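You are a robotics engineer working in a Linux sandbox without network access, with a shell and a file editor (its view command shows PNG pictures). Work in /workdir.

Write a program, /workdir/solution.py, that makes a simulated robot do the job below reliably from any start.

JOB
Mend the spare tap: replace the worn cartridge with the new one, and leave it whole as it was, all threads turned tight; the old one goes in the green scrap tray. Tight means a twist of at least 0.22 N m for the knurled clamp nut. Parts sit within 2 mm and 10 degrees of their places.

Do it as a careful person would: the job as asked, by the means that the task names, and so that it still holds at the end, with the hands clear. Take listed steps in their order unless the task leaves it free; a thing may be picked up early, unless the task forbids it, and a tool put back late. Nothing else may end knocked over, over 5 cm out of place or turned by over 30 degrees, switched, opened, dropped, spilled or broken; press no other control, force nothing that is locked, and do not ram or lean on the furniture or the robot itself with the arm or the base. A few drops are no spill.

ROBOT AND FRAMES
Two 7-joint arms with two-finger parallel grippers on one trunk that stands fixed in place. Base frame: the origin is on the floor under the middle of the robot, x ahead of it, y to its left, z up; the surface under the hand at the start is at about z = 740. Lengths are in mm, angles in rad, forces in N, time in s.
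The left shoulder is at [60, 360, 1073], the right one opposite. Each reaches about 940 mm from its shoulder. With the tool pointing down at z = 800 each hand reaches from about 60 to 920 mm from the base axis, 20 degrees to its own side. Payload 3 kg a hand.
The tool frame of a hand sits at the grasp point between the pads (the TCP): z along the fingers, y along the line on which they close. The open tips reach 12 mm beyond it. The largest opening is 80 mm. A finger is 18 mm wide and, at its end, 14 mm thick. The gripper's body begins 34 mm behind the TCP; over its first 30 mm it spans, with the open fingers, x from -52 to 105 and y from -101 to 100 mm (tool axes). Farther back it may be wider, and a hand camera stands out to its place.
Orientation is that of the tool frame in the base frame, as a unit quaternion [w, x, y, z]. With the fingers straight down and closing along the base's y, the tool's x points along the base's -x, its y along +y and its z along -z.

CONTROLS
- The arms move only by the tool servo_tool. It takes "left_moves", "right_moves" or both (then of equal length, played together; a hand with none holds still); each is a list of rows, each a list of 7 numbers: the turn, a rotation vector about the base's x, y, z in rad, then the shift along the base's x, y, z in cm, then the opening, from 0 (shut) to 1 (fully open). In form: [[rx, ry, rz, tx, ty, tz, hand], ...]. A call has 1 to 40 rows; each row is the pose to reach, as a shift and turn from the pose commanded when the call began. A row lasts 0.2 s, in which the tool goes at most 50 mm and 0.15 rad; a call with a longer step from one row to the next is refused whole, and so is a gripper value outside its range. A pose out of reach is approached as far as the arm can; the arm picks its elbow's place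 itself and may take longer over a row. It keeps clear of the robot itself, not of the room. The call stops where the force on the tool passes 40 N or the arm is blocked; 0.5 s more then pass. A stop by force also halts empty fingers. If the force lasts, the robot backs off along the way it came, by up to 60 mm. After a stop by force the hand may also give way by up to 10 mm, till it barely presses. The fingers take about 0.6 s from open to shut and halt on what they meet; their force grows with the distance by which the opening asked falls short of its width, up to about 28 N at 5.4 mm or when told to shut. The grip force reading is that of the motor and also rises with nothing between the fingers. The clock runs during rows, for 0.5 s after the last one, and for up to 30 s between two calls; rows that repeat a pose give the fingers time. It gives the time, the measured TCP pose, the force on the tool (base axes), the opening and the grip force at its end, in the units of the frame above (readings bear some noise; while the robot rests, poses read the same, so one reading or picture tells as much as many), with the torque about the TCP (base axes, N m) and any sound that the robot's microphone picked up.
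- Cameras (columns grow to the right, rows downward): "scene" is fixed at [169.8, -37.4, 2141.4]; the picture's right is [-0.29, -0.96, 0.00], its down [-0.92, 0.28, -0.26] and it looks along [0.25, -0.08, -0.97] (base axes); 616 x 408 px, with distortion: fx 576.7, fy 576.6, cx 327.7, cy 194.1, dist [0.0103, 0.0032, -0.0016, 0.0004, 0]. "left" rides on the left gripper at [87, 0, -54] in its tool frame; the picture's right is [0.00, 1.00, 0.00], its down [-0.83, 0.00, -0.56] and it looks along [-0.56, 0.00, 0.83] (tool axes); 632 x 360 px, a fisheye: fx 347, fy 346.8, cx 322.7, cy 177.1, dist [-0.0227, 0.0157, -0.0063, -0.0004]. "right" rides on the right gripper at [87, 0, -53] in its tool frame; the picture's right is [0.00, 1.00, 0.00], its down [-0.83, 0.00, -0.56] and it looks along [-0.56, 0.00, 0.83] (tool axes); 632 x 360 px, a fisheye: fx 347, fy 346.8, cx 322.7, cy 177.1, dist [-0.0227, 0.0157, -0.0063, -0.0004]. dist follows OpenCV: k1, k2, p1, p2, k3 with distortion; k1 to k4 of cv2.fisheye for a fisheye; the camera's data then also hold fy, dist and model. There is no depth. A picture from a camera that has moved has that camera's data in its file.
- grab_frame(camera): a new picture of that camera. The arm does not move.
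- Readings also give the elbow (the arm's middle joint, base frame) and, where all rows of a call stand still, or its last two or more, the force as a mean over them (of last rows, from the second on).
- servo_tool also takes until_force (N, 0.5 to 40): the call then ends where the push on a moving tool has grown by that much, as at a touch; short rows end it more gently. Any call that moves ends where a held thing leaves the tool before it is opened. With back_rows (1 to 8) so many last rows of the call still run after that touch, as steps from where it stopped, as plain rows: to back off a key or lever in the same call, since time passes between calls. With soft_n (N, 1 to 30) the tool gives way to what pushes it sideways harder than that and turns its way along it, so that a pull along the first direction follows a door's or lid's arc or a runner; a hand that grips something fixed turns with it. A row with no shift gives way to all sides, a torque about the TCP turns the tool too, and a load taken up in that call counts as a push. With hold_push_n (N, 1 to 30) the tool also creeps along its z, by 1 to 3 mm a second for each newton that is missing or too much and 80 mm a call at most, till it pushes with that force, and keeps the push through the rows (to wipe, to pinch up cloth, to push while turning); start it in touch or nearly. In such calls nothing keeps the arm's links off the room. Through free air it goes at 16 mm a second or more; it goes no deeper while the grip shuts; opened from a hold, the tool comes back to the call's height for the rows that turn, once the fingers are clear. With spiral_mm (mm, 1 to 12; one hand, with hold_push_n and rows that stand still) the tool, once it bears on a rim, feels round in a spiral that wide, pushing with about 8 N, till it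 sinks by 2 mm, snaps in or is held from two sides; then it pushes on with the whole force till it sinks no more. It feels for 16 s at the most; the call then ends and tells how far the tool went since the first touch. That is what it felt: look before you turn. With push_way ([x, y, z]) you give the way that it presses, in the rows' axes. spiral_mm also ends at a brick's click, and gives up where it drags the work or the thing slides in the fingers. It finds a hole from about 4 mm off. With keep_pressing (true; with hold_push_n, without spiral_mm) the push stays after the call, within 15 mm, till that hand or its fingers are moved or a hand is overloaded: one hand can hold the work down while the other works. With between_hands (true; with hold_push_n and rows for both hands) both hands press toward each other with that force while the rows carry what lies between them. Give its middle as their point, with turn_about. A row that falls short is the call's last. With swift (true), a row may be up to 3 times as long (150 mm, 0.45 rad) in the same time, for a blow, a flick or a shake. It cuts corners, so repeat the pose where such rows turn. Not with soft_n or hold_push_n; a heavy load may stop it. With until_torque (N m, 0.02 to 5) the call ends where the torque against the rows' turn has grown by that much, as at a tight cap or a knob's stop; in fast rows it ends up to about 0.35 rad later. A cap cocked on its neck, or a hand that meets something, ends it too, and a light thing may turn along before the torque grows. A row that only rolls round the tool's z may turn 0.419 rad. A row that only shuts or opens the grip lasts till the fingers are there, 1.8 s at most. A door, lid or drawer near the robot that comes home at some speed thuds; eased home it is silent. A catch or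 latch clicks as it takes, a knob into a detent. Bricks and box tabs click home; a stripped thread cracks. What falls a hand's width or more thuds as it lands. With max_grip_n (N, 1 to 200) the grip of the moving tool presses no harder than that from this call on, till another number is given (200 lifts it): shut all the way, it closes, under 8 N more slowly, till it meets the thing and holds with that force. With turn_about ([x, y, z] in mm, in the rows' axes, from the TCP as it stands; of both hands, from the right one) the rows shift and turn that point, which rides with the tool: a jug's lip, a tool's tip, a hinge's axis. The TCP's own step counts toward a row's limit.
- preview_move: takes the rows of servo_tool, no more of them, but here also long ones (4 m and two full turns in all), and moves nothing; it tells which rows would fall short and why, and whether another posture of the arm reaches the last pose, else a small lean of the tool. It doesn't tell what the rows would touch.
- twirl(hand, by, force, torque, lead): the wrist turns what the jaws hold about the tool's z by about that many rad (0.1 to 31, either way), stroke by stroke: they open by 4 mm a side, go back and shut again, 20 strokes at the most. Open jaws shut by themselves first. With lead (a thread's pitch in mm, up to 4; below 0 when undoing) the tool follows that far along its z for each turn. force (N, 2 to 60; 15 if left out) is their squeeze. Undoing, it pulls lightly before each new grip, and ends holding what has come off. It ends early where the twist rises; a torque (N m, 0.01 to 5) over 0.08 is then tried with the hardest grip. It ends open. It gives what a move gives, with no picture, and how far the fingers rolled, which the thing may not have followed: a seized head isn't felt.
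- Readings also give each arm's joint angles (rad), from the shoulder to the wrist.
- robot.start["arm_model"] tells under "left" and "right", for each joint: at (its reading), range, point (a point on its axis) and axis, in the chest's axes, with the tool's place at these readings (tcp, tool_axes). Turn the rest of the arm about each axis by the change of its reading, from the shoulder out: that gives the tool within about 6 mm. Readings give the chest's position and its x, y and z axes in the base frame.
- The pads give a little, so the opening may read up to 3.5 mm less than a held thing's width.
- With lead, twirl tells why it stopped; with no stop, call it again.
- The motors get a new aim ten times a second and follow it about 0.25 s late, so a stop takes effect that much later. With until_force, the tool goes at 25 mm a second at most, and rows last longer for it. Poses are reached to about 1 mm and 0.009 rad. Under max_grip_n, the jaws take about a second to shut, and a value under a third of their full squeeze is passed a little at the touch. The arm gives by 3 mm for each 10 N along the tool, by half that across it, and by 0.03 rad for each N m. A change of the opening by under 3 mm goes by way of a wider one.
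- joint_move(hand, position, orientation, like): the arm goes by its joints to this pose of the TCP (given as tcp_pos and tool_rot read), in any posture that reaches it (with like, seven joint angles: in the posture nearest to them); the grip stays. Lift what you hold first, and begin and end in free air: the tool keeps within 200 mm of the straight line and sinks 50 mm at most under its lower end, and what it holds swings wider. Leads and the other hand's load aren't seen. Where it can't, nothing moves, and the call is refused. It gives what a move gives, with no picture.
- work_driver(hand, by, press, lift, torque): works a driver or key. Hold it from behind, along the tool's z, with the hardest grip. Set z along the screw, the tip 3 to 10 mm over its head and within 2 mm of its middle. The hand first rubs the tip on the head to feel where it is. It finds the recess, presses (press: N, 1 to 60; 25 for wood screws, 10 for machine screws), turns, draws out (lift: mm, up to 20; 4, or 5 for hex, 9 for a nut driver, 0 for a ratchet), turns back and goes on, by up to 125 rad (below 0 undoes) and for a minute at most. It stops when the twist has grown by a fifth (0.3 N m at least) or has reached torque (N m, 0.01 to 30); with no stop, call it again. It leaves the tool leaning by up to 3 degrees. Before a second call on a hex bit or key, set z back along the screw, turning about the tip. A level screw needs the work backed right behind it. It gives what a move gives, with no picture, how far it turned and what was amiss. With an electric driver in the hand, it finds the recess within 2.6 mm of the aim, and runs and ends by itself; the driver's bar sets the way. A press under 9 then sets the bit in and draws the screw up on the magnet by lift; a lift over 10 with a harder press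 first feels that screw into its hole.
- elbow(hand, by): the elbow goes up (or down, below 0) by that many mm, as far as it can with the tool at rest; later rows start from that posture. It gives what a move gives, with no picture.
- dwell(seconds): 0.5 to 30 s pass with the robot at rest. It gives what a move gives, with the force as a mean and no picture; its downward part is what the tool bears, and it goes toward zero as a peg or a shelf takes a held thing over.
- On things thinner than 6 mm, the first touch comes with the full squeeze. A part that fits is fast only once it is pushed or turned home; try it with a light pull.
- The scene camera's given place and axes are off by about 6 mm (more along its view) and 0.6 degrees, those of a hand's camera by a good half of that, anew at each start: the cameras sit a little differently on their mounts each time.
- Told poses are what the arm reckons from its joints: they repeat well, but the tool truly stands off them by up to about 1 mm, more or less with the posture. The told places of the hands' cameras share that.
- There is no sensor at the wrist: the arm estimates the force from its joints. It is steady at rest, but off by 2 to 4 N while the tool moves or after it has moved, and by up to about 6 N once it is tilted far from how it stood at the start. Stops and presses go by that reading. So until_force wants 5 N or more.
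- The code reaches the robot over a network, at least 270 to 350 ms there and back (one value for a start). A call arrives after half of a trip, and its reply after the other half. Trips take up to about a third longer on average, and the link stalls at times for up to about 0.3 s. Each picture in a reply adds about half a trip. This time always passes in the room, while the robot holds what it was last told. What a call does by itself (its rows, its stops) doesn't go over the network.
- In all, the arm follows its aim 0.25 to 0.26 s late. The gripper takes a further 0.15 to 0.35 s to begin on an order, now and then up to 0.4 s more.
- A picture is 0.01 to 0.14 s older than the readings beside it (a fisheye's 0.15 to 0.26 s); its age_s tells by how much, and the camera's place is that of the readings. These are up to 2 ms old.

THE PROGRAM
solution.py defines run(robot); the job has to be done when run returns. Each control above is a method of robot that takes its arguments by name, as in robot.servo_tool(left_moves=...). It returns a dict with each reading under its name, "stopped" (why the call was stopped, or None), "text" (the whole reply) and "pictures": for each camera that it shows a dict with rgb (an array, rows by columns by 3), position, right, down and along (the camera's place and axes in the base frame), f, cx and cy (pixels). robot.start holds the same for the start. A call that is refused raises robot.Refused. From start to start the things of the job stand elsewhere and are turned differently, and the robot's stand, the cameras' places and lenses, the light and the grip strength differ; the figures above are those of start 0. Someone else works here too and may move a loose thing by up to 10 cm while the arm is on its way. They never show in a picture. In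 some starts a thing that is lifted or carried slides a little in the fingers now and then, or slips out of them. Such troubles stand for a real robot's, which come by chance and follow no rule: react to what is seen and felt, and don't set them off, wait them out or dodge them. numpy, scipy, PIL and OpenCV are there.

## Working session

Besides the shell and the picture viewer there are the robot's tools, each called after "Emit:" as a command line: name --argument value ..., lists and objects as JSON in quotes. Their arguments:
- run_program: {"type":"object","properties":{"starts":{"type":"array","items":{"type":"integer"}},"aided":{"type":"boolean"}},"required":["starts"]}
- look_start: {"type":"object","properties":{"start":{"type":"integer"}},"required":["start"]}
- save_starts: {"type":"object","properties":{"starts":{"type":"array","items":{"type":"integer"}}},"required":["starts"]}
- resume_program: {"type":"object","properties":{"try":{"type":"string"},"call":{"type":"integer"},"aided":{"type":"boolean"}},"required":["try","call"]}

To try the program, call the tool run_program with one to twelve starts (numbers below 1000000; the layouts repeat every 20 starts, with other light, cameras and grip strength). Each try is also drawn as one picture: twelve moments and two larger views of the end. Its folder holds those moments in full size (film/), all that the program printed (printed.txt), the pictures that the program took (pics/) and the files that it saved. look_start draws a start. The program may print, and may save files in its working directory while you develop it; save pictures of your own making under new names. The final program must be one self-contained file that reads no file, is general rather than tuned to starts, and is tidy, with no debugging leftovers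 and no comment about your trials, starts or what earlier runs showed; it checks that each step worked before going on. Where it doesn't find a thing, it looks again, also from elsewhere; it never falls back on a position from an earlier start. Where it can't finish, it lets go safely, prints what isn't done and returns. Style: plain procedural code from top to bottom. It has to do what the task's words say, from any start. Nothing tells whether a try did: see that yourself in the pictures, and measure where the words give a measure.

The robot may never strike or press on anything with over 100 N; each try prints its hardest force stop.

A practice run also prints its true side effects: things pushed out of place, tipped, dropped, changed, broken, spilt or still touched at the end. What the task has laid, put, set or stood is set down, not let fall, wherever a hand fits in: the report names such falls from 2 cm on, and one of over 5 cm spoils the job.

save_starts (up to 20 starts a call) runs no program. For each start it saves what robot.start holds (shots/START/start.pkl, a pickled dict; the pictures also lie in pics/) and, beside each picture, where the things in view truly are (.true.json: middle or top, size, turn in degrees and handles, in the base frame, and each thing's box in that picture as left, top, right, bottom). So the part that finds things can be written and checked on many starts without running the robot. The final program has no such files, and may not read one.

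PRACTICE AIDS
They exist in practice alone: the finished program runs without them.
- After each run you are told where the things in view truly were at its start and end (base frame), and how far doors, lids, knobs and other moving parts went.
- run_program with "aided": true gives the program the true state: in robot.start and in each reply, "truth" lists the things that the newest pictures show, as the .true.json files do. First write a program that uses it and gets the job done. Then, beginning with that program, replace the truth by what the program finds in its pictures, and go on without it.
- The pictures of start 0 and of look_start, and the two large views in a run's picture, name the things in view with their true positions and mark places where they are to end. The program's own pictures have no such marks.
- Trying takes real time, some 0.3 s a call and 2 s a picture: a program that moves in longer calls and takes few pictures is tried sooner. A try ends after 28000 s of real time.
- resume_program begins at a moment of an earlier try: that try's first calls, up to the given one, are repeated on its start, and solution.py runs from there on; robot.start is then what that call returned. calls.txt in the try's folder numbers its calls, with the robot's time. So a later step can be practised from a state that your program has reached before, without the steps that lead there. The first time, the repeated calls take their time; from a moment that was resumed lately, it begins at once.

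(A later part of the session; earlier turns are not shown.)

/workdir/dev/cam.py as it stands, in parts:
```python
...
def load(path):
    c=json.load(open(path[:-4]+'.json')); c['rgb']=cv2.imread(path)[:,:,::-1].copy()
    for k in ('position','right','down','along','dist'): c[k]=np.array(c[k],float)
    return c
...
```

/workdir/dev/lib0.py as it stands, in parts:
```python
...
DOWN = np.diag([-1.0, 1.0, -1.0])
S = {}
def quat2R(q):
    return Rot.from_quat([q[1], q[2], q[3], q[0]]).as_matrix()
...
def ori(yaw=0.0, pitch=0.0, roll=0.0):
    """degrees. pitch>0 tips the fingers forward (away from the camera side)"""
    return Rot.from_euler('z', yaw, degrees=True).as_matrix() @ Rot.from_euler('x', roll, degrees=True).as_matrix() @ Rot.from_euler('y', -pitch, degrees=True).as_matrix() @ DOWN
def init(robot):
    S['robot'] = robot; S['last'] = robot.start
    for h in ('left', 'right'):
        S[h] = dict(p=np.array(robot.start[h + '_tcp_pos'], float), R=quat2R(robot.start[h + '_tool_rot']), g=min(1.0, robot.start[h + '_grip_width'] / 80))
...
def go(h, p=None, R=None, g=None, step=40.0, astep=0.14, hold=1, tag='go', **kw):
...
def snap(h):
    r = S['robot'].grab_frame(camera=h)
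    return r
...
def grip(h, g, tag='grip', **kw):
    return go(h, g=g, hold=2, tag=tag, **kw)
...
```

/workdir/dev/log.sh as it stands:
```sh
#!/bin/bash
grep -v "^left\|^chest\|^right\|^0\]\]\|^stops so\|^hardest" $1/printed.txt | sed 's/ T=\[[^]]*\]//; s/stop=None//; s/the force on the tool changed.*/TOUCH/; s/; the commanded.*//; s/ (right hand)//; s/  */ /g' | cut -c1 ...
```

Emit:
run_program --starts '[1,2,3,16]' --aided true

```text
start 1: the program crashed; ended at 546 s after 178 calls; force stops 2, the hardest at 40 N; side effects: none; picture: runs/010_start1/film.png
truly, at the start (base frame, mm): new cartridge middle [402.0, -197.0, 779.0], turned 8.0 degrees; spare tap lever middle [476.0, -187.0, 902.0], turned -90.0 degrees; brass dome middle [510.0, -187.0, 869.0], turned -90.0 degrees; green scrap tray top [465.0, -22.0, 744.0], turned -90.0 degrees; blue jet middle [435.0, 158.0, 757.0], turned -90.0 degrees; green scrap tray middle [465.0, -22.0, 754.0], turned -90.0 degrees; blue jet middle [475.0, 158.0, 757.0], turned -90.0 degrees; white jet middle [435.0, 203.0, 757.0], turned -90.0 degrees; white jet middle [475.0, 203.0, 757.0], turned -90.0 degrees; jet holder middle [455.0, 203.0, 747.0], turned -90.0 degrees; white jet middle [435.0, 248.0, 757.0], turned -90.0 degrees; white jet middle [475.0, 248.0, 757.0], turned -90.0 degrees; spare tap body middle [510.0, -225.0, 808.0], turned -90.0 degrees; knurled hub nut middle [565.0, 128.0, 749.0], turned -90.0 degrees
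truly, at the end (base frame, mm): new cartridge middle [507.0, -187.0, 868.0], turned 95.0 degrees; spare tap lever middle [567.0, -387.0, 752.0], turned -90.0 degrees; knurled clamp nut middle [507.0, -187.0, 863.0], turned 154.0 degrees; brass dome middle [404.0, -428.0, 761.0], turned 90.0 degrees; worn cartridge middle [465.0, -21.0, 783.0], turned -90.0 degrees; green scrap tray top [465.0, -22.0, 744.0], turned -90.0 degrees; spare tap body middle [510.0, -225.0, 808.0], turned -86.0 degrees; tap leaflet middle [732.0, -248.0, 888.0], turned -85.0 degrees; green scrap tray middle [465.0, -22.0, 754.0], turned -90.0 degrees; knurled hub nut middle [565.0, 128.0, 749.0], turned -90.0 degrees; spray arm middle [445.0, 463.0, 749.0], turned -90.0 degrees; blue jet middle [475.0, 158.0, 757.0], turned -90.0 degrees; blue jet middle [435.0, 158.0, 757.0], turned -90.0 degrees; dishwasher sump middle [605.0, 463.0, 815.0], turned -90.0 degrees; white jet middle [435.0, 248.0, 757.0], turned -90.0 degrees; white jet middle [475.0, 248.0, 757.0], turned -90.0 degrees
yaw 154 tilt 0
go             t=528.7 p=[ 506.6 -187.3  990.2] ypr=[-0.2  0.2  0.1] F=[-1.7, -0.2, 0.6] T=[-0.04, -0.25, -0.12] w=72.0 gf=0.1 q7=0.34 el=-332 stop=None 
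go             t=530.5 p=[ 404.2 -306.6  989.7] ypr=[-0.2  0.2  0. ] F=[-2.0, 0.8, 0.8] T=[0.1, -0.17, -0.04] w=80.0 gf=0.1 q7=0.08 el=-347 stop=None 
tuck from [-25.1, -347.9, 1388.0] [0.01, -0.515, 0.152, 2.803, 0.105, 0.852, 0.077] to [-0.31 -0.57  0.49  2.79  0.33  0.89 -0.1 ]
tuck           t=532.1 p=[ 405.4 -306.5  989.7] ypr=[-0.1  0.2  0.1] F=[-1.4, 0.6, -1.0] T=[0.08, -0.15, 0.01] w=80.0 gf=0.0 q7=-0.10 el=-290 stop=None 
    [-0.312, -0.562, 0.492, 2.789, 0.333, 0.888, -0.099]
dome [405.0, -307.0, 761.0] yaw -90 tilt 0
go             t=534.7 p=[ 405.2 -306.9  818.5] ypr=[-0.2  0.1  0.1] F=[-0.9, -0.4, 0.4] T=[0.11, -0.2, -0.05] w=80.0 gf=0.2 q7=0.28 el=-362 stop=None 
go             t=537.0 p=[ 405.3 -307.   768. ] ypr=[-0.1  0.1  0.1] F=[-1.5, 0.5, 0.1] T=[0.19, -0.33, -0.23] w=80.0 gf=0.0 q7=0.64 el=-378 stop=None 
grip           t=538.8 p=[ 405.2 -307.2  768. ] ypr=[-0.2  0.1  0.1] F=[-0.8, 0.0, 0.6] T=[0.27, -0.24, -0.2] w=56.7 gf=24.8 q7=0.64 el=-377 stop=None 
go             t=540.9 p=[ 404.7 -307.3  798.1] ypr=[-0.2  0.1  0.1] F=[-1.5, -0.6, -1.8] T=[0.15, -0.2, -0.2] w=56.7 gf=25.0 q7=0.46 el=-376 stop=None 
      inhand dome [0.7 0.3 6.1] yaw -90.0 tilt 0
go             t=543.1 p=[ 403.8 -306.2  967.9] ypr=[-0.1  0.2 -0.3] F=[-0.8, 0.6, -0.6] T=[-0.08, -0.1, -0.14] w=0.0 gf=17.8 q7=-0.14 el=-280 stop=stopped in row 7 (right hand): the held thing left the tool; the commanded pose is now the measured one 
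      inhand dome [   0.8 -122.6  205.4] yaw 90.0 tilt 179
go             t=545.7 p=[ 511.5 -187.2  990. ] ypr=[-0.2 -0.2  0.1] F=[-1.1, -1.0, 0.1] T=[0.19, -0.17, -0.08] w=0.0 gf=18.5 q7=0.28 el=-313 stop=None 
      inhand dome [ 106.1 -240.3  230.2] yaw 90.0 tilt 180
corr [106. 241.   0.]
Traceback (most recent call last):
  File "solution.py", line 152, in run
    try: job(robot)
         ~~~^^^^^^^
  File "solution.py", line 184, in job
    take('dome',768,1); lift(); fit('dome',T,875,1)
                                ~~~^^^^^^^^^^^^^^^^
  File "solution.py", line 136, in fit
    assert np.linalg.norm(d)<15
           ^^^^^^^^^^^^^^^^^^^^
AssertionError

start 2: the program ran to its end; ended at 567 s after 213 calls; force stops 0; side effects: none; picture: runs/010_start2/film.png
truly, at the start (base frame, mm): new cartridge middle [635.0, -75.0, 779.0], turned -35.0 degrees; spare tap lever middle [526.0, -237.0, 902.0], turned -90.0 degrees; brass dome middle [560.0, -237.0, 869.0], turned -90.0 degrees; green scrap tray top [515.0, -72.0, 744.0], turned -90.0 degrees; blue jet middle [525.0, 108.0, 757.0], turned -90.0 degrees; white jet middle [525.0, 153.0, 757.0], turned -90.0 degrees; blue jet middle [485.0, 108.0, 757.0], turned -90.0 degrees; knurled hub nut middle [615.0, 78.0, 749.0], turned -90.0 degrees; salt strainer middle [615.0, 148.0, 756.0], turned -90.0 degrees; white jet middle [485.0, 153.0, 757.0], turned -90.0 degrees; white jet middle [525.0, 198.0, 757.0], turned -90.0 degrees; jet holder middle [505.0, 153.0, 747.0], turned -90.0 degrees; salt cap middle [705.0, 128.0, 756.0], turned -90.0 degrees; white jet middle [485.0, 198.0, 757.0], turned -90.0 degrees; pump impeller middle [615.0, 228.0, 754.0], turned -90.0 degrees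; pump cover middle [705.0, 223.0, 757.0], turned -90.0 degrees
truly, at the end (base frame, mm): new cartridge middle [560.0, -237.0, 868.0], turned 90.0 degrees; spare tap lever middle [526.0, -237.0, 902.0], turned -90.0 degrees; brass dome middle [560.0, -237.0, 869.0], turned -90.0 degrees; worn cartridge middle [515.0, -72.0, 783.0], turned -90.0 degrees; green scrap tray top [515.0, -72.0, 744.0], turned -90.0 degrees; spare tap body middle [560.0, -275.0, 808.0], turned -90.0 degrees; green scrap tray middle [515.0, -72.0, 754.0], turned -90.0 degrees; tap leaflet middle [808.0, -323.0, 888.0], turned -89.0 degrees; spray arm middle [495.0, 413.0, 749.0], turned -90.0 degrees
.386, -0.522, 1.552, 2.25, 0.634, 1.007, -0.206] to [-1.37 -0.17  1.6   2.28  0.22  0.87  0.08]
tuck           t=548.4 p=[ 559.8 -237.1  989.8] ypr=[ 0.1 -0.1  0. ] F=[-0.1, -0.1, 0.4] T=[-0.06, -0.23, -0.1] w=25.1 gf=34.8 q7=0.08 el=-291 stop=None 
    [-1.377, -0.164, 1.602, 2.283, 0.215, 0.866, 0.084]
corr [0.5 0.  0. ]
go             t=550.4 p=[ 559.9 -237.   925. ] ypr=[ 0.1 -0.1  0. ] F=[0.8, -1.6, 0.5] T=[0.14, -0.09, -0.12] w=25.1 gf=35.0 q7=-0.07 el=-241 stop=None 
      inhand lever [33.9 -0.9  2. ] yaw -89.0 tilt 0
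go             t=554.2 p=[ 560.3 -237.   905.2] ypr=[ 0.1 -0.1  0. ] F=[0.5, -1.5, 2.5] T=[0.23, -0.17, -0.02] w=25.1 gf=35.0 q7=-0.12 el=-228 stop=stopped in row 12 (right hand): the force on the tool changed by as much as was asked; the commanded pose now lies on the row's line, as far along as the tool got 
      inhand lever [33.3  0.1  2.2] yaw -89.0 tilt 0
lever [527.0, -237.0, 903.0] yaw -89 tilt 0
spiral         t=560.0 p=[ 559.9 -237.4  905.2] ypr=[-0.2  0.1 -0.2] F=[0.1, 1.6, 0.1] T=[0.06, -0.13, -0.08] w=25.1 gf=35.0 q7=-0.13 el=-227 stop=stopped in row 5 (right hand): it sank and bears again, or is held from two sides; the commanded pose is now the measured one 
low a turn about the tool's z of: [2.618, -3.84]
the right tool went since the first touch: [-0.4, -0.4, 0.1]
chest position: [-0.2, 0.1, 1073.0]
chest axes: [[1.0, 0.0, 0.0], [0.0, 1.0, 0.0], [0.0, 0.0, 1.0]]
hardest press of base, trunk or arm so far: 34 N
stops so far: 3
stopped in row 5 (right hand): it sank and bears again, or is held from two sides; the commanded pose is now the measured one
lever [526.0, -237.0, 903.0] yaw -90 tilt 0
grip           t=562.3 p=[ 559.9 -237.4  905.2] ypr=[-0.3  0.1 -0.2] F=[-0.3, 0.2, 0.0] T=[0.0, -0.14, -0.1] w=47.9 gf=0.0 q7=-0.13 el=-227 stop=None 
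go             t=563.9 p=[ 559.7 -237.6  965.2] ypr=[-0.3  0.1 -0.3] F=[-0.8, -2.3, -0.3] T=[0.23, -0.21, -0.21] w=47.9 gf=0.1 q7=0.01 el=-264 stop=None 
lever [526.0, -237.0, 902.0] yaw -90 tilt 3
go             t=566.3 p=[ 509.9 -236.4 1100.1] ypr=[-0.3  0.1 -0.3] F=[1.6, -1.9, -0.7] T=[0.12, 0.03, -0.23] w=47.9 gf=0.0 q7=-0.09 el=-227 stop=None 
new [560.0, -237.0, 868.0] yaw 90 tilt 0
lever [526.0, -237.0, 902.0] yaw -90 tilt 3
dome [560.0, -237.0, 869.0] yaw -90 tilt 0
body [560.0, -275.0, 808.0] yaw -90 tilt 0
tray [515.0, -72.0, 754.0] yaw -90 tilt 0
old [515.0, -72.0, 783.0] yaw -90 tilt 0
nut [560.0, -237.0, 863.0] yaw 79 tilt 0
ring [560.0, -237.0, 867.0] yaw -91 tilt 0

start 3: the program crashed; ended at 125 s after 67 calls; force stops 1, the hardest at 40 N; side effects: none; picture: runs/010_start3/film.png
truly, at the start (base frame, mm): new cartridge middle [763.0, -110.0, 779.0], turned 158.0 degrees; spare tap lever middle [576.0, -187.0, 902.0], turned -90.0 degrees; brass dome middle [610.0, -187.0, 869.0], turned -90.0 degrees; green scrap tray top [697.0, 42.0, 744.0], turned -179.0 degrees; blue jet middle [535.0, 158.0, 757.0], turned -90.0 degrees; spare tap body middle [610.0, -225.0, 808.0], turned -90.0 degrees; blue jet middle [575.0, 158.0, 757.0], turned -90.0 degrees; white jet middle [535.0, 203.0, 757.0], turned -90.0 degrees; tap leaflet middle [885.0, -309.0, 888.0], turned -90.0 degrees; white jet middle [575.0, 203.0, 757.0], turned -90.0 degrees; jet holder middle [555.0, 203.0, 747.0], turned -90.0 degrees; white jet middle [535.0, 248.0, 757.0], turned -90.0 degrees; white jet middle [575.0, 248.0, 757.0], turned -90.0 degrees; knurled hub nut middle [665.0, 128.0, 749.0], turned -90.0 degrees; green scrap tray middle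 [697.0, 42.0, 754.0], turned -179.0 degrees; salt strainer middle [665.0, 198.0, 756.0], turned -90.0 degrees
truly, at the end (base frame, mm): new cartridge middle [763.0, -110.0, 779.0], turned 158.0 degrees; spare tap lever middle [668.0, -387.0, 752.0], turned -90.0 degrees; knurled clamp nut middle [610.0, -187.0, 863.0], turned -91.0 degrees; brass dome middle [613.0, -200.0, 888.0], turned -95.0 degrees; green scrap tray top [697.0, 42.0, 744.0], turned -179.0 degrees; spare tap body middle [610.0, -225.0, 808.0], turned -90.0 degrees; tap leaflet middle [885.0, -309.0, 888.0], turned -90.0 degrees; spray arm middle [545.0, 463.0, 749.0], turned -90.0 degrees
.4 p=[ 615.7 -193.4  989.4] ypr=[0.2 0.  0.1] F=[-1.4, 0.4, -1.1] T=[0.04, -0.31, -0.03] w=0.0 gf=23.9 q7=0.14 el=-274 stop=None 
      inhand nut [  5.4   6.4 126.4] yaw -91.0 tilt 0
go             t=109.6 p=[ 511.3 -381.   987.9] ypr=[ 0.3 -0.2  0.1] F=[-1.5, -2.4, -1.3] T=[0.23, -0.24, 0.02] w=0.0 gf=23.5 q7=0.13 el=-417 stop=stopped in row 8 (right hand): the arm was blocked (forearm on something outside); the commanded pose is now the measured one 
      inhand nut [-100.1  193.9  123.9] yaw -91.0 tilt 0
tuck from [85.9, -417.9, 1392.9] [0.773, -0.246, -0.817, 2.491, -0.246, 0.838, 0.129] to [-0.98 -0.28  0.93  2.49  0.29  0.85 -0.27]
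tuck           t=113.4 p=[ 511.2 -380.4  987.9] ypr=[0.3 0.  0.2] F=[-3.0, -0.4, -0.1] T=[0.06, -0.44, 0.04] w=0.0 gf=23.4 q7=-0.25 el=-298 stop=None 
    [-0.923, -0.26, 0.876, 2.489, 0.267, 0.843, -0.253]
go             t=116.2 p=[ 508.2 -390.5  844.1] ypr=[ 0.3 -0.6  0.5] F=[-3.2, 0.1, -1.5] T=[-0.14, -0.37, 0.05] w=0.0 gf=22.9 q7=0.19 el=-418 stop=stopped in row 7 (right hand): the arm was blocked (forearm on something outside); the commanded pose is now the measured one 
      inhand nut [-102.9  202.7  -21.7] yaw -91.0 tilt 0
go             t=121.3 p=[ 508.6 -391.   823.8] ypr=[ 0.5 -1.   0. ] F=[-4.8, -0.3, -2.4] T=[-0.03, -0.52, -0.01] w=0.0 gf=23.3 q7=0.22 el=-418 stop=stopped in row 17 (right hand): the arm was blocked (forearm on something outside); the commanded pose is now the measured one 
      inhand nut [-103.   202.4  -42.9] yaw -91.0 tilt 0
grip           t=123.5 p=[ 508.6 -391.1  823.9] ypr=[ 0.6 -1.   0. ] F=[-4.3, 0.6, -1.4] T=[-0.15, -0.42, 0.01] w=67.8 gf=0.2 q7=0.22 el=-418 stop=None 
go             t=124.7 p=[ 505.4 -391.9  845.1] ypr=[ 0.6 -1.   0. ] F=[-2.5, 0.9, -1.4] T=[-0.12, -0.33, -0.02] w=67.8 gf=0.1 q7=0.14 el=-406 stop=None 
nut [610.0, -187.0, 863.0] yaw -91 tilt 0
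Traceback (most recent call last):
  File "solution.py", line 152, in run
    try: job(robot)
         ~~~^^^^^^^
  File "solution.py", line 172, in job
    take('ring',877,0.6); lift(); put('ring',T+[-62,-162,0],754,0.55)
    ~~~~^^^^^^^^^^^^^^^^
  File "solution.py", line 115, in take
    p=xy(k)
  File "solution.py", line 109, in xy
    t=KN[k]; p=np.array(t['centre'][:2]+[0.0])
      ~~^^^
KeyError: 'ring'

start 16: the program crashed; ended at 128 s after 71 calls; force stops 2, the hardest at 58 N; side effects: tp nut is still touched; picture: runs/010_start16/film.png
truly, at the start (base frame, mm): new cartridge middle [634.0, -100.0, 779.0], turned 77.0 degrees; spare tap lever middle [476.0, -287.0, 902.0], turned -90.0 degrees; brass dome middle [510.0, -287.0, 869.0], turned -90.0 degrees; green scrap tray top [465.0, -122.0, 744.0], turned -90.0 degrees; spare tap body middle [510.0, -325.0, 808.0], turned -90.0 degrees; tap leaflet middle [731.0, -355.0, 888.0], turned -104.0 degrees; blue jet middle [435.0, 58.0, 757.0], turned -90.0 degrees; blue jet middle [475.0, 58.0, 757.0], turned -90.0 degrees; white jet middle [435.0, 103.0, 757.0], turned -90.0 degrees; green scrap tray middle [465.0, -122.0, 754.0], turned -90.0 degrees; white jet middle [475.0, 103.0, 757.0], turned -90.0 degrees; jet holder middle [455.0, 103.0, 747.0], turned -90.0 degrees; white jet middle [435.0, 148.0, 757.0], turned -90.0 degrees; white jet middle [475.0, 148.0, 757.0], turned -90.0 degrees; knurled hub nut middle [565.0, 28.0, 749.0], turned -90.0 degrees
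truly, at the end (base frame, mm): new cartridge middle [634.0, -100.0, 779.0], turned 77.0 degrees; spare tap lever middle [567.0, -487.0, 752.0], turned -90.0 degrees; knurled clamp nut middle [499.0, -303.0, 864.0], turned 70.0 degrees; brass dome middle [405.0, -407.0, 761.0], turned -90.0 degrees; worn cartridge middle [499.0, -303.0, 868.0], turned -89.0 degrees; green scrap tray top [465.0, -122.0, 744.0], turned -90.0 degrees; spare tap body middle [500.0, -341.0, 808.0], turned -88.0 degrees; green scrap tray middle [465.0, -122.0, 754.0], turned -90.0 degrees; tap leaflet middle [735.0, -355.0, 888.0], turned -104.0 degrees; knurled hub nut middle [565.0, 28.0, 749.0], turned -90.0 degrees; blue jet middle [475.0, 58.0, 757.0], turned -90.0 degrees; blue jet middle [435.0, 58.0, 757.0], turned -90.0 degrees; spray arm middle [445.0, 363.0, 749.0], turned -90.0 degrees; white jet middle [475.0, 103.0, 757.0], turned -90.0 degrees; white jet middle [435.0, 103.0, 757.0], turned -90.0 degrees; salt strainer middle [565.0, 98.0, 756.0], turned -90.0 degrees
 (right hand): the arm was blocked (forearm on something outside); the commanded pose is now the measured one 
      inhand nut [-0.2  0.1 12.3] yaw 71.0 tilt 0
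tuck from [192.3, -542.2, 1309.0] [-1.311, 0.681, 1.396, 2.47, -1.007, 0.829, -1.95] to [ 1.22  0.18 -1.02  2.54  0.3   0.52 -2.86]
tuck           t=121.0 p=[ 507.3 -285.4  872.7] ypr=[158.4   0.8   0.6] F=[-0.3, -2.0, 1.2] T=[-0.3, 0.25, 0.01] w=49.2 gf=32.0 q7=-1.92 el=-529 stop=stopped (right hand): the force on the tool passed its limit at 54 N (the readings are from after the stop); the commanded pose is now the measured one 
    [-1.288, 0.632, 1.377, 2.482, -0.981, 0.794, -1.915]
go             t=122.2 p=[ 502.9 -290.9  872.8] ypr=[159.3   0.2   1.1] F=[-0.2, -3.3, -0.5] T=[0.44, 0.02, -0.15] w=49.2 gf=32.2 q7=-1.93 el=-532 stop=stopped in row 2 (right hand): the force on the tool passed its limit at 58 N (the readings are from after the stop); the commanded pose is now the measured one 
      inhand nut [2.2 0.3 8.8] yaw 69.0 tilt 0
go             t=123.2 p=[ 502.9 -290.9  872.8] ypr=[1.592e+02 1.000e-01 9.000e-01] F=[-1.0, -1.3, -2.4] T=[-0.16, 0.29, -0.18] w=49.2 gf=32.1 q7=-1.94 el=-532 stop=stopped in row 1 (right hand): the force on the tool changed by as much as was asked; the commanded pose now lies on the row's line, as far along as the tool got 
      inhand nut [2.2 0.3 8.8] yaw 69.0 tilt 0
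grip           t=125.4 p=[ 502.9 -290.9  873. ] ypr=[1.592e+02 1.000e-01 9.000e-01] F=[0.7, 1.0, -2.3] T=[-0.1, 0.1, -0.06] w=68.2 gf=0.0 q7=-1.94 el=-532 stop=None 
go             t=127.5 p=[ 492.6 -310.8  872.9] ypr=[160.1  -0.5   1.3] F=[0.8, 1.8, -0.5] T=[0.06, 0.05, -0.07] w=68.5 gf=1.1 q7=-2.01 el=-526 stop=stopped in row 3 (right hand): the arm was blocked (hand on something outside); the commanded pose is now the measured one 
nut [499.0, -303.0, 864.0] yaw 70 tilt 0
Traceback (most recent call last):
  File "solution.py", line 152, in run
    try: job(robot)
         ~~~^^^^^^^
  File "solution.py", line 172, in job
    take('ring',877,0.6); lift(); put('ring',T+[-62,-162,0],754,0.55)
    ~~~~^^^^^^^^^^^^^^^^
  File "solution.py", line 115, in take
    p=xy(k)
  File "solution.py", line 109, in xy
    t=KN[k]; p=np.array(t['centre'][:2]+[0.0])
      ~~^^^
KeyError: 'ring'
```

```bash
cd /workdir; ls runs; ls runs/010*
```

```text
002_start0
003_start0
004_start0
005_start0
006_start0
007_start0
008_start0
009_start0
010_start1
010_start16
010_start2
010_start3
runs/010_start1:
calls.txt
data.pkl
film
film.png
pics
printed.txt
solution.py

runs/010_start16:
calls.txt
data.pkl
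film
film.png
pics
printed.txt
solution.py

runs/010_start2:
calls.txt
data.pkl
film
film.png
pics
printed.txt
solution.py

runs/010_start3:
calls.txt
data.pkl
film
film.png
pics
printed.txt
solution.py
```

```bash
cd /workdir; for s in 1 2 3 16; do echo == $s; dev/log.sh runs/010_start$s | awk '/inhand/{k=$2; if(k!=pk){print "   first:",$0; pk=k; p=$0} else {split($0,a,/[][]/); split(p,b,/[][]/); split(a[2],u," "); split(b[2],v," "); d=0; for(i=1;i<=3;i++) d+=(u[i]-v[i])^2; if(d>4){print prev; print "   CHANGE:",$0}; p=$0}; next} /^go/ && (!/stop=/ || /TOUCH/) {prev=$0; next} /^twirl|stop=|MOVED|rolled/{print}' | cut -c1-190 | head -48; done
```

```text
== 1
   first:  inhand lever [33.1 0.1 1.7] yaw -90.0 tilt 3
   first:  inhand dome [-0.6 0.4 5.9] yaw -90.0 tilt 0
twirl t=162.2 p=[ 510. -187.3 879.8] ypr=[-160. 0.5 -0.6] F=[-0.5, 0.6, 0.4] w=74.4 gf=0.2 q7=-3.08 el=-322 
fingers rolled: -16.057
twirl t=234.5 p=[ 510.8 -186. 884. ] ypr=[53.6 -0.1 0.8] F=[-1.6, -0.6, 0.1] w=74.8 gf=0.0 q7=-0.53 el=-321 
fingers rolled: -11.065
twirl t=262.6 p=[ 507.1 -186.2 888.9] ypr=[139.5 0.9 0.5] F=[-1.8, -0.4, 2.3] w=49.9 gf=24.8 q7=-2.00 el=-327 stop=the force on the tool passed its limit at 40 N (the rea
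fingers rolled: -4.643
   first:  inhand nut [ 0.1 0.2 21.7] yaw -53.0 tilt 0
go t=281.2 p=[ 404.4 -391.8 773.9] ypr=[-0. 0. 0.] F=[-1.2, 1.8, 0.5] w=49.9 gf=24.7 q7=0.26 el=-404 stop=stopped in row 8: the force on the tool passed its limit at 40 N
   first:  inhand ring [-0.5 0.5 9.1] yaw -87.0 tilt 1
   first:  inhand old [-0.8 -0.1 29.2] yaw -89.0 tilt 0
   first:  inhand new [-0.2 0.3 28.4] yaw 8.0 tilt 0
spiral t=366.2 p=[ 508.5 -186.6 900. ] ypr=[90.6 0.6 0.2] F=[-0.9, -1.1, -0.1] w=9.8 gf=24.9 q7=-1.11 el=-343 stop=stopped in row 5: it sank and bears again, or is held f
   first:  inhand ring [-0. 0. 9.1] yaw -87.0 tilt 0
spiral t=400.8 p=[ 508.3 -187.4 881.2] ypr=[-0.7 0.1 0. ] F=[-1.2, 0.1, 2.7] w=33.4 gf=25.4 q7=0.65 el=-379 stop=stopped in row 5: it sank and bears again, or is held fro
   first:  inhand nut [-0. -0.3 12.1] yaw 167.0 tilt 0
go t=421.7 p=[ 402.4 -391.6 989.6] ypr=[-0.1 -0.1 0.1] F=[-0.7, -0.4, -2.3] w=50.1 gf=24.5 q7=-0.32 el=-276 
   CHANGE:  inhand nut [-0.6 -0.4 14.6] yaw 167.0 tilt 0
spiral t=436.1 p=[ 509.1 -186.9 881.7] ypr=[-0.1 -0.1 0.1] F=[-0.7, -0.6, 0.3] w=50.1 gf=24.7 q7=0.56 el=-358 stop=stopped in row 5: it sank and bears again, or is held f
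twirl t=498.2 p=[ 507.6 -186.9 878.1] ypr=[-71. 0.2 0.1] F=[-1.5, 0.9, 0.1] w=64.2 gf=0.0 q7=1.64 el=-323 
fingers rolled: 16.93
twirl t=523.6 p=[ 507.5 -186.9 878.5] ypr=[23.3 0.2 0.5] F=[-1.1, 0.1, -1.3] w=64.0 gf=0.1 q7=0.02 el=-327 stop=the twist at the wrist rose to the torque asked for 
fingers rolled: 2.548
   first:  inhand dome [0.7 0.3 6.1] yaw -90.0 tilt 0
go t=543.1 p=[ 403.8 -306.2 967.9] ypr=[-0.1 0.2 -0.3] F=[-0.8, 0.6, -0.6] w=0.0 gf=17.8 q7=-0.14 el=-280 stop=stopped in row 7: the held thing left the tool
go t=540.9 p=[ 404.7 -307.3 798.1] ypr=[-0.2 0.1 0.1] F=[-1.5, -0.6, -1.8] w=56.7 gf=25.0 q7=0.46 el=-376 
   CHANGE:  inhand dome [ 0.8 -122.6 205.4] yaw 90.0 tilt 179
go t=545.7 p=[ 511.5 -187.2 990. ] ypr=[-0.2 -0.2 0.1] F=[-1.1, -1.0, 0.1] w=0.0 gf=18.5 q7=0.28 el=-313 
   CHANGE:  inhand dome [ 106.1 -240.3 230.2] yaw 90.0 tilt 180
== 2
   first:  inhand lever [32.9 0. 1.6] yaw -90.0 tilt 3
   first:  inhand dome [-0.3 0. 5.7] yaw -90.0 tilt 0
twirl t=158.8 p=[ 559.7 -237. 879.7] ypr=[-1.597e+02 1.000e-01 1.000e-01] F=[-0.3, -0.5, -1.1] w=74.1 gf=0.0 q7=-3.21 el=-334 
fingers rolled: -12.933
twirl t=221.1 p=[ 559.3 -236.9 885.7] ypr=[-1.497e+02 0.000e+00 1.000e-01] F=[-0.8, -0.8, -2.5] w=49.0 gf=27.4 q7=-3.31 el=-355 stop=it has come off its thread and is sti
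fingers rolled: -12.741
   first:  inhand nut [-0.2 0.3 13.7] yaw -60.0 tilt 0
   first:  inhand ring [-0.2 0.1 9.6] yaw -90.0 tilt 0
go t=267.2 p=[ 497.5 -398.6 767.9] ypr=[-0.1 0.1 0.5] F=[0.1, -0.5, 1.1] w=33.1 gf=35.1 q7=0.52 el=-479 stop=stopped in row 8: the arm was blocked
go t=269.9 p=[ 498.9 -399.5 759.5] ypr=[ 0. -0.3 0.2] F=[-0.8, 1.4, 2.1] w=33.1 gf=34.6 q7=0.55 el=-479 stop=stopped in row 10: the arm was blocked (forearm on something 
go t=272.5 p=[ 498.7 -398.9 760.6] ypr=[ 0. -0.3 0.2] F=[-0.9, 0.8, -1.3] w=44.1 gf=0.1 q7=0.55 el=-478 stop=stopped in row 2: the arm was blocked
   first:  inhand old [-0.1 -0.2 27.9] yaw -90.0 tilt 0
   first:  inhand new [ 0.2 -0.2 29.1] yaw -35.0 tilt 0
   first:  inhand ring [-0.2 -0. 9.6] yaw -91.0 tilt 0
   first:  inhand nut [-0.3 -0.2 11.9] yaw 90.0 tilt 0
twirl t=465.7 p=[ 560.2 -236.6 876.4] ypr=[-131. -0. 0.5] F=[-1.3, -0.1, -0.3] w=74.5 gf=0.0 q7=1.78 el=-93 
fingers rolled: 17.977
twirl t=492.5 p=[ 559.5 -237.2 875.9] ypr=[39.2 -0. -0.4] F=[0.1, -0.1, 0.8] w=74.1 gf=0.1 q7=-0.96 el=-186 stop=the twist at the wrist rose to the torque asked for 
fingers rolled: 0.733
   first:  inhand dome [0.5 0.2 6.6] yaw -90.0 tilt 0
   first:  inhand lever [33.2 -0.1 2.2] yaw -90.0 tilt 0
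spiral t=560.0 p=[ 559.9 -237.4 905.2] ypr=[-0.2 0.1 -0.2] F=[0.1, 1.6, 0.1] w=25.1 gf=35.0 q7=-0.13 el=-227 stop=stopped in row 5: it sank and bears again, or is held fr
== 3
   first:  inhand lever [33.4 0.3 0.9] yaw -90.0 tilt 3
   first:  inhand dome [-0.3 0.4 7.2] yaw -90.0 tilt 0
go t=72.5 p=[ 609.5 -187.2 990.8] ypr=[-0.2 -0.2 -0.1] F=[-2.2, 0.9, -2.3] w=0.0 gf=23.4 q7=0.23 el=-292 stop=stopped in row 4: the held thing left the tool
go t=70.3 p=[ 609.7 -187.4 905.2] ypr=[-0. 0. -0.1] F=[-2.3, -0.1, -4.8] w=56.6 gf=29.8 q7=0.14 el=-263 
   CHANGE:  inhand dome [ -2.3 -12.4 102.9] yaw -95.0 tilt 31
go t=75.0 p=[ 504.6 -306.9 989.4] ypr=[-0.1 0.2 0. ] F=[-2.3, 0.5, -0.5] w=0.0 gf=23.8 q7=0.24 el=-396 
   CHANGE:  inhand dome [-107.2 106.7 101.8] yaw -95.0 tilt 31
go t=80.8 p=[ 504.7 -306.6 776. ] ypr=[-0. 0.1 0.1] F=[-3.8, 0.3, -1.6] w=0.0 gf=23.3 q7=0.62 el=-422 
   CHANGE:  inhand dome [-107.1 106.8 -112. ] yaw -95.0 tilt 31
go t=83.8 p=[ 505. -307.3 761.8] ypr=[-0. 0.1 0. ] F=[-3.6, -1.6, 0.0] w=0.0 gf=22.8 q7=0.66 el=-422 
   CHANGE:  inhand dome [-107. 107.6 -126. ] yaw -95.0 tilt 31
go t=98.2 p=[ 613.4 -190.4 908. ] ypr=[-0.5 -1.7 -0.2] F=[-3.5, -1.5, 1.1] w=68.3 gf=0.3 q7=0.09 el=-237 stop=stopped in row 6: the force on the tool passed its limit at 
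twirl t=101.4 p=[ 615.3 -193.5 927.3] ypr=[-0.6 -1.5 -0.2] F=[-3.1, 0.9, -1.0] w=0.0 gf=23.3 q7=0.10 el=-246 stop=the jaws are shut, and hold nothing 
fingers rolled: 0.0
   first:  inhand nut [ 6. 8.8 93.5] yaw -91.0 tilt 0
go t=104.7 p=[ 615.3 -194.3 989.9] ypr=[-0.6 -1.5 -0.5] F=[-2.9, -1.3, -1.4] w=0.0 gf=23.2 q7=0.18 el=-273 
   CHANGE:  inhand nut [ 6.4 10.5 126.6] yaw -91.0 tilt 0
go t=106.4 p=[ 615.7 -193.4 989.4] ypr=[0.2 0. 0.1] F=[-1.4, 0.4, -1.1] w=0.0 gf=23.9 q7=0.14 el=-274 
   CHANGE:  inhand nut [ 5.4 6.4 126.4] yaw -91.0 tilt 0
go t=109.6 p=[ 511.3 -381. 987.9] ypr=[ 0.3 -0.2 0.1] F=[-1.5, -2.4, -1.3] w=0.0 gf=23.5 q7=0.13 el=-417 stop=stopped in row 8: the arm was blocked (forearm on something 
go t=106.4 p=[ 615.7 -193.4 989.4] ypr=[0.2 0. 0.1] F=[-1.4, 0.4, -1.1] w=0.0 gf=23.9 q7=0.14 el=-274 
   CHANGE:  inhand nut [-100.1 193.9 123.9] yaw -91.0 tilt 0
go t=116.2 p=[ 508.2 -390.5 844.1] ypr=[ 0.3 -0.6 0.5] F=[-3.2, 0.1, -1.5] w=0.0 gf=22.9 q7=0.19 el=-418 stop=stopped in row 7: the arm was blocked (forearm on something 
go t=106.4 p=[ 615.7 -193.4 989.4] ypr=[0.2 0. 0.1] F=[-1.4, 0.4, -1.1] w=0.0 gf=23.9 q7=0.14 el=-274 
   CHANGE:  inhand nut [-102.9 202.7 -21.7] yaw -91.0 tilt 0
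go t=121.3 p=[ 508.6 -391. 823.8] ypr=[ 0.5 -1. 0. ] F=[-4.8, -0.3, -2.4] w=0.0 gf=23.3 q7=0.22 el=-418 stop=stopped in row 17: the arm was blocked (forearm on something 
go t=106.4 p=[ 615.7 -193.4 989.4] ypr=[0.2 0. 0.1] F=[-1.4, 0.4, -1.1] w=0.0 gf=23.9 q7=0.14 el=-274 
   CHANGE:  inhand nut [-103. 202.4 -42.9] yaw -91.0 tilt 0
== 16
   first:  inhand lever [33.6 0.4 1.2] yaw -90.0 tilt 3
   first:  inhand dome [-0.2 -0.2 5.9] yaw -90.0 tilt 0
twirl t=111.0 p=[ 510.2 -286.9 876.3] ypr=[158.9 0.2 0.4] F=[2.0, -3.2, -0.8] w=49.2 gf=24.8 q7=-1.92 el=-542 stop=the arm was blocked (forearm on something outside)
fingers rolled: -2.443
go t=112.1 p=[ 510.2 -286.9 876.3] ypr=[159.2 0.2 0.4] F=[1.7, -3.8, -1.1] w=49.2 gf=31.5 q7=-1.92 el=-542 stop=stopped in row 2: the arm was blocked (forearm on somethin
   first:  inhand nut [-0.2 0.1 12.3] yaw 69.0 tilt 0
go t=113.2 p=[ 510.2 -286.9 876.3] ypr=[159.4 0.2 0.4] F=[1.3, -5.7, -1.4] w=49.2 gf=31.8 q7=-1.93 el=-542 stop=stopped in row 2: the arm was blocked (forearm on somethin
go t=116.0 p=[ 510.2 -286.8 876.3] ypr=[160. 0.2 0.3] F=[1.1, -6.0, -1.5] w=49.2 gf=32.0 q7=-1.94 el=-542 stop=stopped in row 2: the arm was blocked (forearm on something
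go t=118.3 p=[ 510.2 -286.8 876.3] ypr=[160.5 0.2 0.3] F=[3.2, 0.5, -1.2] w=49.2 gf=31.9 q7=-1.95 el=-541 stop=stopped in row 2: the arm was blocked (forearm on something
go t=119.4 p=[ 510.2 -286.9 876.3] ypr=[160.5 0.2 0.3] F=[5.1, 1.7, -1.3] w=49.2 gf=32.3 q7=-1.95 el=-542 stop=stopped in row 2: the arm was blocked (forearm on something
tuck t=121.0 p=[ 507.3 -285.4 872.7] ypr=[158.4 0.8 0.6] F=[-0.3, -2.0, 1.2] w=49.2 gf=32.0 q7=-1.92 el=-529 stop=stopped: the force on the tool passed its limit at 54 N 
go t=122.2 p=[ 502.9 -290.9 872.8] ypr=[159.3 0.2 1.1] F=[-0.2, -3.3, -0.5] w=49.2 gf=32.2 q7=-1.93 el=-532 stop=stopped in row 2: the force on the tool passed its limit 
go t=115.0 p=[ 510.2 -286.9 876.3] ypr=[160.1 0.2 0.3] F=[0.5, -4.5, -2.6] w=49.2 gf=32.0 q7=-1.94 el=-542 
   CHANGE:  inhand nut [2.2 0.3 8.8] yaw 69.0 tilt 0
go t=127.5 p=[ 492.6 -310.8 872.9] ypr=[160.1 -0.5 1.3] F=[0.8, 1.8, -0.5] w=68.5 gf=1.1 q7=-2.01 el=-526 stop=stopped in row 3: the arm was blocked (hand on something ou
```

```bash
cd /workdir; cat > dev/e8.py <<'EOF'
import pickle
def tz(n=5):
    v=[]
    for i in range(n):
        r=S['robot'].dwell(seconds=0.5); v.append(r['right_torque'][2])
    return r,np.mean(v),np.std(v)
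def run(robot):
    init(robot)
    h='right'
    T=np.array([560,-187,875.5]); S[h]['R']=ori()
    r=snap(h)
    grip(h,0)
    for yaw in (0,-2,-4,-6,-9,-12,-16,-20,-26,-34):
        go(h,T,ori(yaw),astep=0.01,tag='x'); r,m,s=tz()
        t={a['name']:a for a in r['truth']}
        print('YAW',yaw,'meas %.2f'%Rot.from_matrix(quat2R(r['right_tool_rot'])@DOWN.T).as_euler('ZXY',degrees=True)[0],'Tz %.3f +- %.3f'%(m,s),'nut',t['knurled clamp nut']['yaw'],'body',t['spare tap body']['yaw'],t['spare tap body']['centre'], [k for k in r if 'sound' in k or 'heard' in k])
    print(r['text'])
    grip(h,0.8)
    go(h,T+[0,0,110])
    L=[]
    def mv(p,R,**k):
        q0=S['last']['right_joint angles']; p0,R0=S[h]['p'].copy(),S[h]['R'].copy()
        r=go(h,p,R,**k); L.append((q0,p0,R0,np.array(p,float),R,r['right_joint angles'],r['right_elbow'],k)); print('Q',r['right_joint angles'],r['right_elbow'])
    P=T+[0,0,110]
    mv(P,ori(0)); mv(P,ori(0),hold=15)
    for y in (60,120,60,0,-60,0,120,0,120,0): mv(P,ori(y),astep=0.4)
    mv(P+[0,150,0],ori(0)); mv(P+[-100,150,-130],ori(0)); mv(P+[-100,150,0],ori(0)); mv(P+[-100,-120,0],ori(0)); mv(P+[-100,-120,-150],ori(0)); mv(P+[-100,-120,0],ori(0));mv(P,ori(0))
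    pickle.dump((L,robot.start.get('arm_model')),open('ik.pkl','wb'))
EOF
cat dev/lib0.py dev/e8.py > solution.py
```

```text
(no output)
```

Emit:
resume_program --try "005_start0" --call 47 --aided true

```text
start 0: the program ran to its end; ended at 210 s after 83 calls; force stops 0; side effects: none; picture: runs/011_start0/film.png
truly, at the start (base frame, mm): new cartridge middle [442.0, -17.0, 779.0], turned 126.0 degrees; spare tap lever middle [526.0, -187.0, 902.0], turned -90.0 degrees; brass dome middle [560.0, -187.0, 869.0], turned -90.0 degrees; green scrap tray top [677.0, -4.0, 744.0], turned 94.0 degrees; spare tap body middle [560.0, -225.0, 808.0], turned -90.0 degrees; blue jet middle [525.0, 158.0, 757.0], turned -90.0 degrees; blue jet middle [485.0, 158.0, 757.0], turned -90.0 degrees; tap leaflet middle [789.0, -294.0, 888.0], turned -93.0 degrees; white jet middle [525.0, 203.0, 757.0], turned -90.0 degrees; white jet middle [485.0, 203.0, 757.0], turned -90.0 degrees; white jet middle [525.0, 248.0, 757.0], turned -90.0 degrees; white jet middle [485.0, 248.0, 757.0], turned -90.0 degrees; jet holder middle [505.0, 203.0, 747.0], turned -90.0 degrees; knurled hub nut middle [615.0, 128.0, 749.0], turned -90.0 degrees; salt strainer middle [615.0, 198.0, 756.0], turned -90.0 degrees; salt cap middle [705.0, 178.0, 756.0], turned -90.0 degrees
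truly, at the end (base frame, mm): new cartridge middle [442.0, -17.0, 779.0], turned 126.0 degrees; spare tap lever middle [557.0, -40.0, 752.0], turned -90.0 degrees; knurled clamp nut middle [560.0, -187.0, 863.0], turned -102.0 degrees; brass dome middle [554.0, 45.0, 761.0], turned -90.0 degrees; worn cartridge middle [560.0, -187.0, 868.0], turned -90.0 degrees; green scrap tray top [677.0, -4.0, 744.0], turned 94.0 degrees; spare tap body middle [560.0, -225.0, 808.0], turned -90.0 degrees; tap leaflet middle [789.0, -294.0, 888.0], turned -93.0 degrees; green scrap tray middle [677.0, -4.0, 754.0], turned 94.0 degrees; knurled hub nut middle [615.0, 128.0, 749.0], turned -90.0 degrees; white jet middle [485.0, 248.0, 757.0], turned -90.0 degrees; white jet middle [525.0, 248.0, 757.0], turned -90.0 degrees; blue jet middle [525.0, 158.0, 757.0], turned -90.0 degrees; white jet middle [485.0, 203.0, 757.0], turned -90.0 degrees; spray arm middle [495.0, 463.0, 749.0], turned -90.0 degrees; blue jet middle [485.0, 158.0, 757.0], turned -90.0 degrees
 -186.9  985.8] ypr=[1.203e+02 1.000e-01 2.000e-01] F=[-0.6, -0.6, -1.0] T=[0.1, -0.19, 0.09] w=64.4 gf=0.0 q7=-1.75 el=-330 stop=None 
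Q [0.176, 0.051, 0.159, 2.241, -0.016, 0.852, -1.754] [154.1, -330.0, 1384.0]
go             t=192.0 p=[ 559.8 -187.1  986. ] ypr=[0.1 0.3 0.3] F=[-0.1, -0.6, -0.4] T=[-0.05, 0.01, 0.05] w=64.4 gf=0.0 q7=0.33 el=-330 stop=None 
Q [0.223, 0.051, 0.11, 2.239, 0.002, 0.855, 0.328] [154.1, -330.0, 1384.0]
go             t=194.2 p=[ 559.6 -186.9  985.7] ypr=[1.203e+02 1.000e-01 2.000e-01] F=[-0.8, 0.0, -0.7] T=[-0.14, -0.17, -0.04] w=64.4 gf=0.0 q7=-1.75 el=-330 stop=None 
Q [0.168, 0.051, 0.168, 2.241, -0.017, 0.852, -1.754] [154.1, -330.0, 1384.0]
go             t=196.4 p=[ 559.6 -187.2  985.7] ypr=[-0.2  0.1 -0.1] F=[0.9, 1.2, -1.5] T=[-0.22, 0.1, 0.11] w=64.4 gf=0.1 q7=0.34 el=-330 stop=None 
Q [0.215, 0.049, 0.117, 2.244, -0.005, 0.846, 0.34] [153.0, -330.0, 1385.0]
go             t=198.3 p=[560.  -37.  985.4] ypr=[ 0.   0.1 -0.1] F=[-0.5, -0.1, -1.2] T=[0.03, -0.08, 0.08] w=64.4 gf=0.1 q7=0.62 el=-289 stop=None 
Q [0.365, 0.236, 0.22, 1.998, -0.063, 0.911, 0.616] [195.8, -289.1, 1361.0]
go             t=200.3 p=[459.9 -37.7 855.3] ypr=[-0.1  0.2 -0.1] F=[0.7, 0.3, -0.7] T=[-0.05, 0.12, 0.0] w=64.4 gf=0.1 q7=0.77 el=-274 stop=None 
Q [0.436, 0.278, 0.23, 2.354, -0.124, 0.517, 0.766] [201.0, -274.0, 1355.1]
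go             t=202.1 p=[459.9 -37.5 986. ] ypr=[-0.   0.   0.2] F=[-1.0, 0.7, 0.5] T=[-0.11, -0.08, -0.13] w=64.4 gf=0.2 q7=0.68 el=-307 stop=None 
Q [0.41, 0.009, 0.269, 2.293, 0.0, 0.843, 0.677] [127.0, -307.0, 1388.2]
go             t=204.5 p=[ 459.7 -307.4  986.1] ypr=[-0.   0.   0.2] F=[-0.4, -1.1, -1.2] T=[0.09, -0.02, 0.03] w=64.4 gf=0.0 q7=0.16 el=-370 stop=None 
Q [0.215, -0.312, -0.086, 2.646, -0.037, 0.812, 0.157] [42.9, -370.9, 1399.0]
go             t=206.3 p=[ 459.2 -307.   835.6] ypr=[0.1 0.  0.3] F=[-1.7, 0.9, 1.2] T=[-0.33, -0.24, 0.13] w=64.4 gf=0.0 q7=0.12 el=-342 stop=None 
Q [0.218, 0.098, -0.08, 2.714, 0.023, 0.335, 0.115] [172.0, -342.0, 1379.0]
go             t=208.1 p=[ 459.8 -307.   985.5] ypr=[ 0.  -0.1  0.2] F=[-1.1, 0.7, -1.0] T=[-0.07, -0.04, 0.03] w=64.4 gf=0.0 q7=0.16 el=-370 stop=None 
Q [0.206, -0.311, -0.075, 2.646, -0.033, 0.81, 0.157] [43.1, -370.2, 1398.9]
go             t=210.0 p=[ 559.9 -186.8  985.6] ypr=[ 0.1 -0.1  0.2] F=[-0.1, 0.2, -1.1] T=[0.05, -0.09, 0.05] w=64.4 gf=0.0 q7=0.33 el=-328 stop=None 
Q [0.295, 0.052, 0.037, 2.239, -0.002, 0.855, 0.333] [154.0, -328.1, 1384.2]
```

```bash
cd /workdir; grep "YAW\|^Q\|stop=[^N]\|sound" runs/011*/printed.txt | cut -c1-200
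```

```text
YAW 0 meas 0.23 Tz -0.054 +- 0.085 nut -90.0 body -90.0 [560.0, -225.0, 808.0] []
YAW -2 meas -1.60 Tz 0.064 +- 0.137 nut -91.0 body -90.0 [560.0, -225.0, 808.0] []
YAW -4 meas -3.78 Tz 0.148 +- 0.113 nut -94.0 body -90.0 [560.0, -225.0, 808.0] []
YAW -6 meas -5.85 Tz 0.082 +- 0.209 nut -95.0 body -90.0 [560.0, -225.0, 808.0] []
YAW -9 meas -8.49 Tz 0.212 +- 0.126 nut -98.0 body -90.0 [560.0, -225.0, 808.0] []
YAW -12 meas -11.36 Tz 0.296 +- 0.075 nut -100.0 body -90.0 [560.0, -225.0, 808.0] []
YAW -16 meas -15.40 Tz 0.384 +- 0.056 nut -101.0 body -90.0 [560.0, -225.0, 808.0] []
YAW -20 meas -19.58 Tz 0.172 +- 0.155 nut -101.0 body -90.0 [560.0, -225.0, 808.0] []
YAW -26 meas -25.77 Tz 0.086 +- 0.118 nut -102.0 body -90.0 [560.0, -225.0, 808.0] []
YAW -34 meas -33.83 Tz -0.030 +- 0.083 nut -102.0 body -90.0 [560.0, -225.0, 808.0] []
Q [0.253, 0.054, 0.079, 2.236, -0.002, 0.859, 0.328] [153.8, -329.0, 1383.9]
Q [0.253, 0.052, 0.079, 2.238, 0.0, 0.859, 0.332] [153.8, -329.0, 1383.9]
Q [0.222, 0.052, 0.11, 2.239, -0.003, 0.855, -0.719] [153.8, -329.0, 1383.9]
Q [0.194, 0.054, 0.141, 2.238, -0.016, 0.857, -1.751] [153.9, -330.1, 1384.0]
Q [0.216, 0.051, 0.117, 2.243, -0.012, 0.852, -0.703] [152.9, -329.9, 1383.9]
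Q [0.239, 0.051, 0.094, 2.243, -0.007, 0.85, 0.333] [152.8, -329.1, 1385.0]
Q [0.262, 0.049, 0.072, 2.243, -0.005, 0.848, 1.379] [152.8, -329.1, 1385.0]
Q [0.232, 0.049, 0.099, 2.243, -0.005, 0.85, 0.332] [152.8, -329.1, 1385.0]
Q [0.176, 0.051, 0.159, 2.241, -0.016, 0.852, -1.754] [154.1, -330.0, 1384.0]
Q [0.223, 0.051, 0.11, 2.239, 0.002, 0.855, 0.328] [154.1, -330.0, 1384.0]
Q [0.168, 0.051, 0.168, 2.241, -0.017, 0.852, -1.754] [154.1, -330.0, 1384.0]
Q [0.215, 0.049, 0.117, 2.244, -0.005, 0.846, 0.34] [153.0, -330.0, 1385.0]
Q [0.365, 0.236, 0.22, 1.998, -0.063, 0.911, 0.616] [195.8, -289.1, 1361.0]
Q [0.436, 0.278, 0.23, 2.354, -0.124, 0.517, 0.766] [201.0, -274.0, 1355.1]
Q [0.41, 0.009, 0.269, 2.293, 0.0, 0.843, 0.677] [127.0, -307.0, 1388.2]
Q [0.215, -0.312, -0.086, 2.646, -0.037, 0.812, 0.157] [42.9, -370.9, 1399.0]
Q [0.218, 0.098, -0.08, 2.714, 0.023, 0.335, 0.115] [172.0, -342.0, 1379.0]
Q [0.206, -0.311, -0.075, 2.646, -0.033, 0.81, 0.157] [43.1, -370.2, 1398.9]
Q [0.295, 0.052, 0.037, 2.239, -0.002, 0.855, 0.333] [154.0, -328.1, 1384.2]
```

```bash
cd /workdir; grep -i "sound\|crack\|heard" -r runs/*/printed.txt | head -5; python3 -c "
import pickle,cv2,numpy as np
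N=pickle.load(open('runs/010_start2/data.pkl','rb'))
print(len(N))
ims=[]
for i,n in enumerate(N):
    im=cv2.resize(n['pic']['rgb'][::-1,::-1,::-1],None,fx=0.4,fy=0.4,interpolation=cv2.INTER_AREA).copy()
    cv2.putText(im,f\"{i} {n['tag']} {n['tcp'][2]:.0f}\",(3,138),0,0.45,(0,255,255),1); ims.append(im)
while len(ims)%7: ims.append(ims[0]*0)
cv2.imwrite('dev/a.png',np.vstack([np.hstack(ims[k:k+7]) for k in range(0,len(ims),7)]))"
```

```text
57
```

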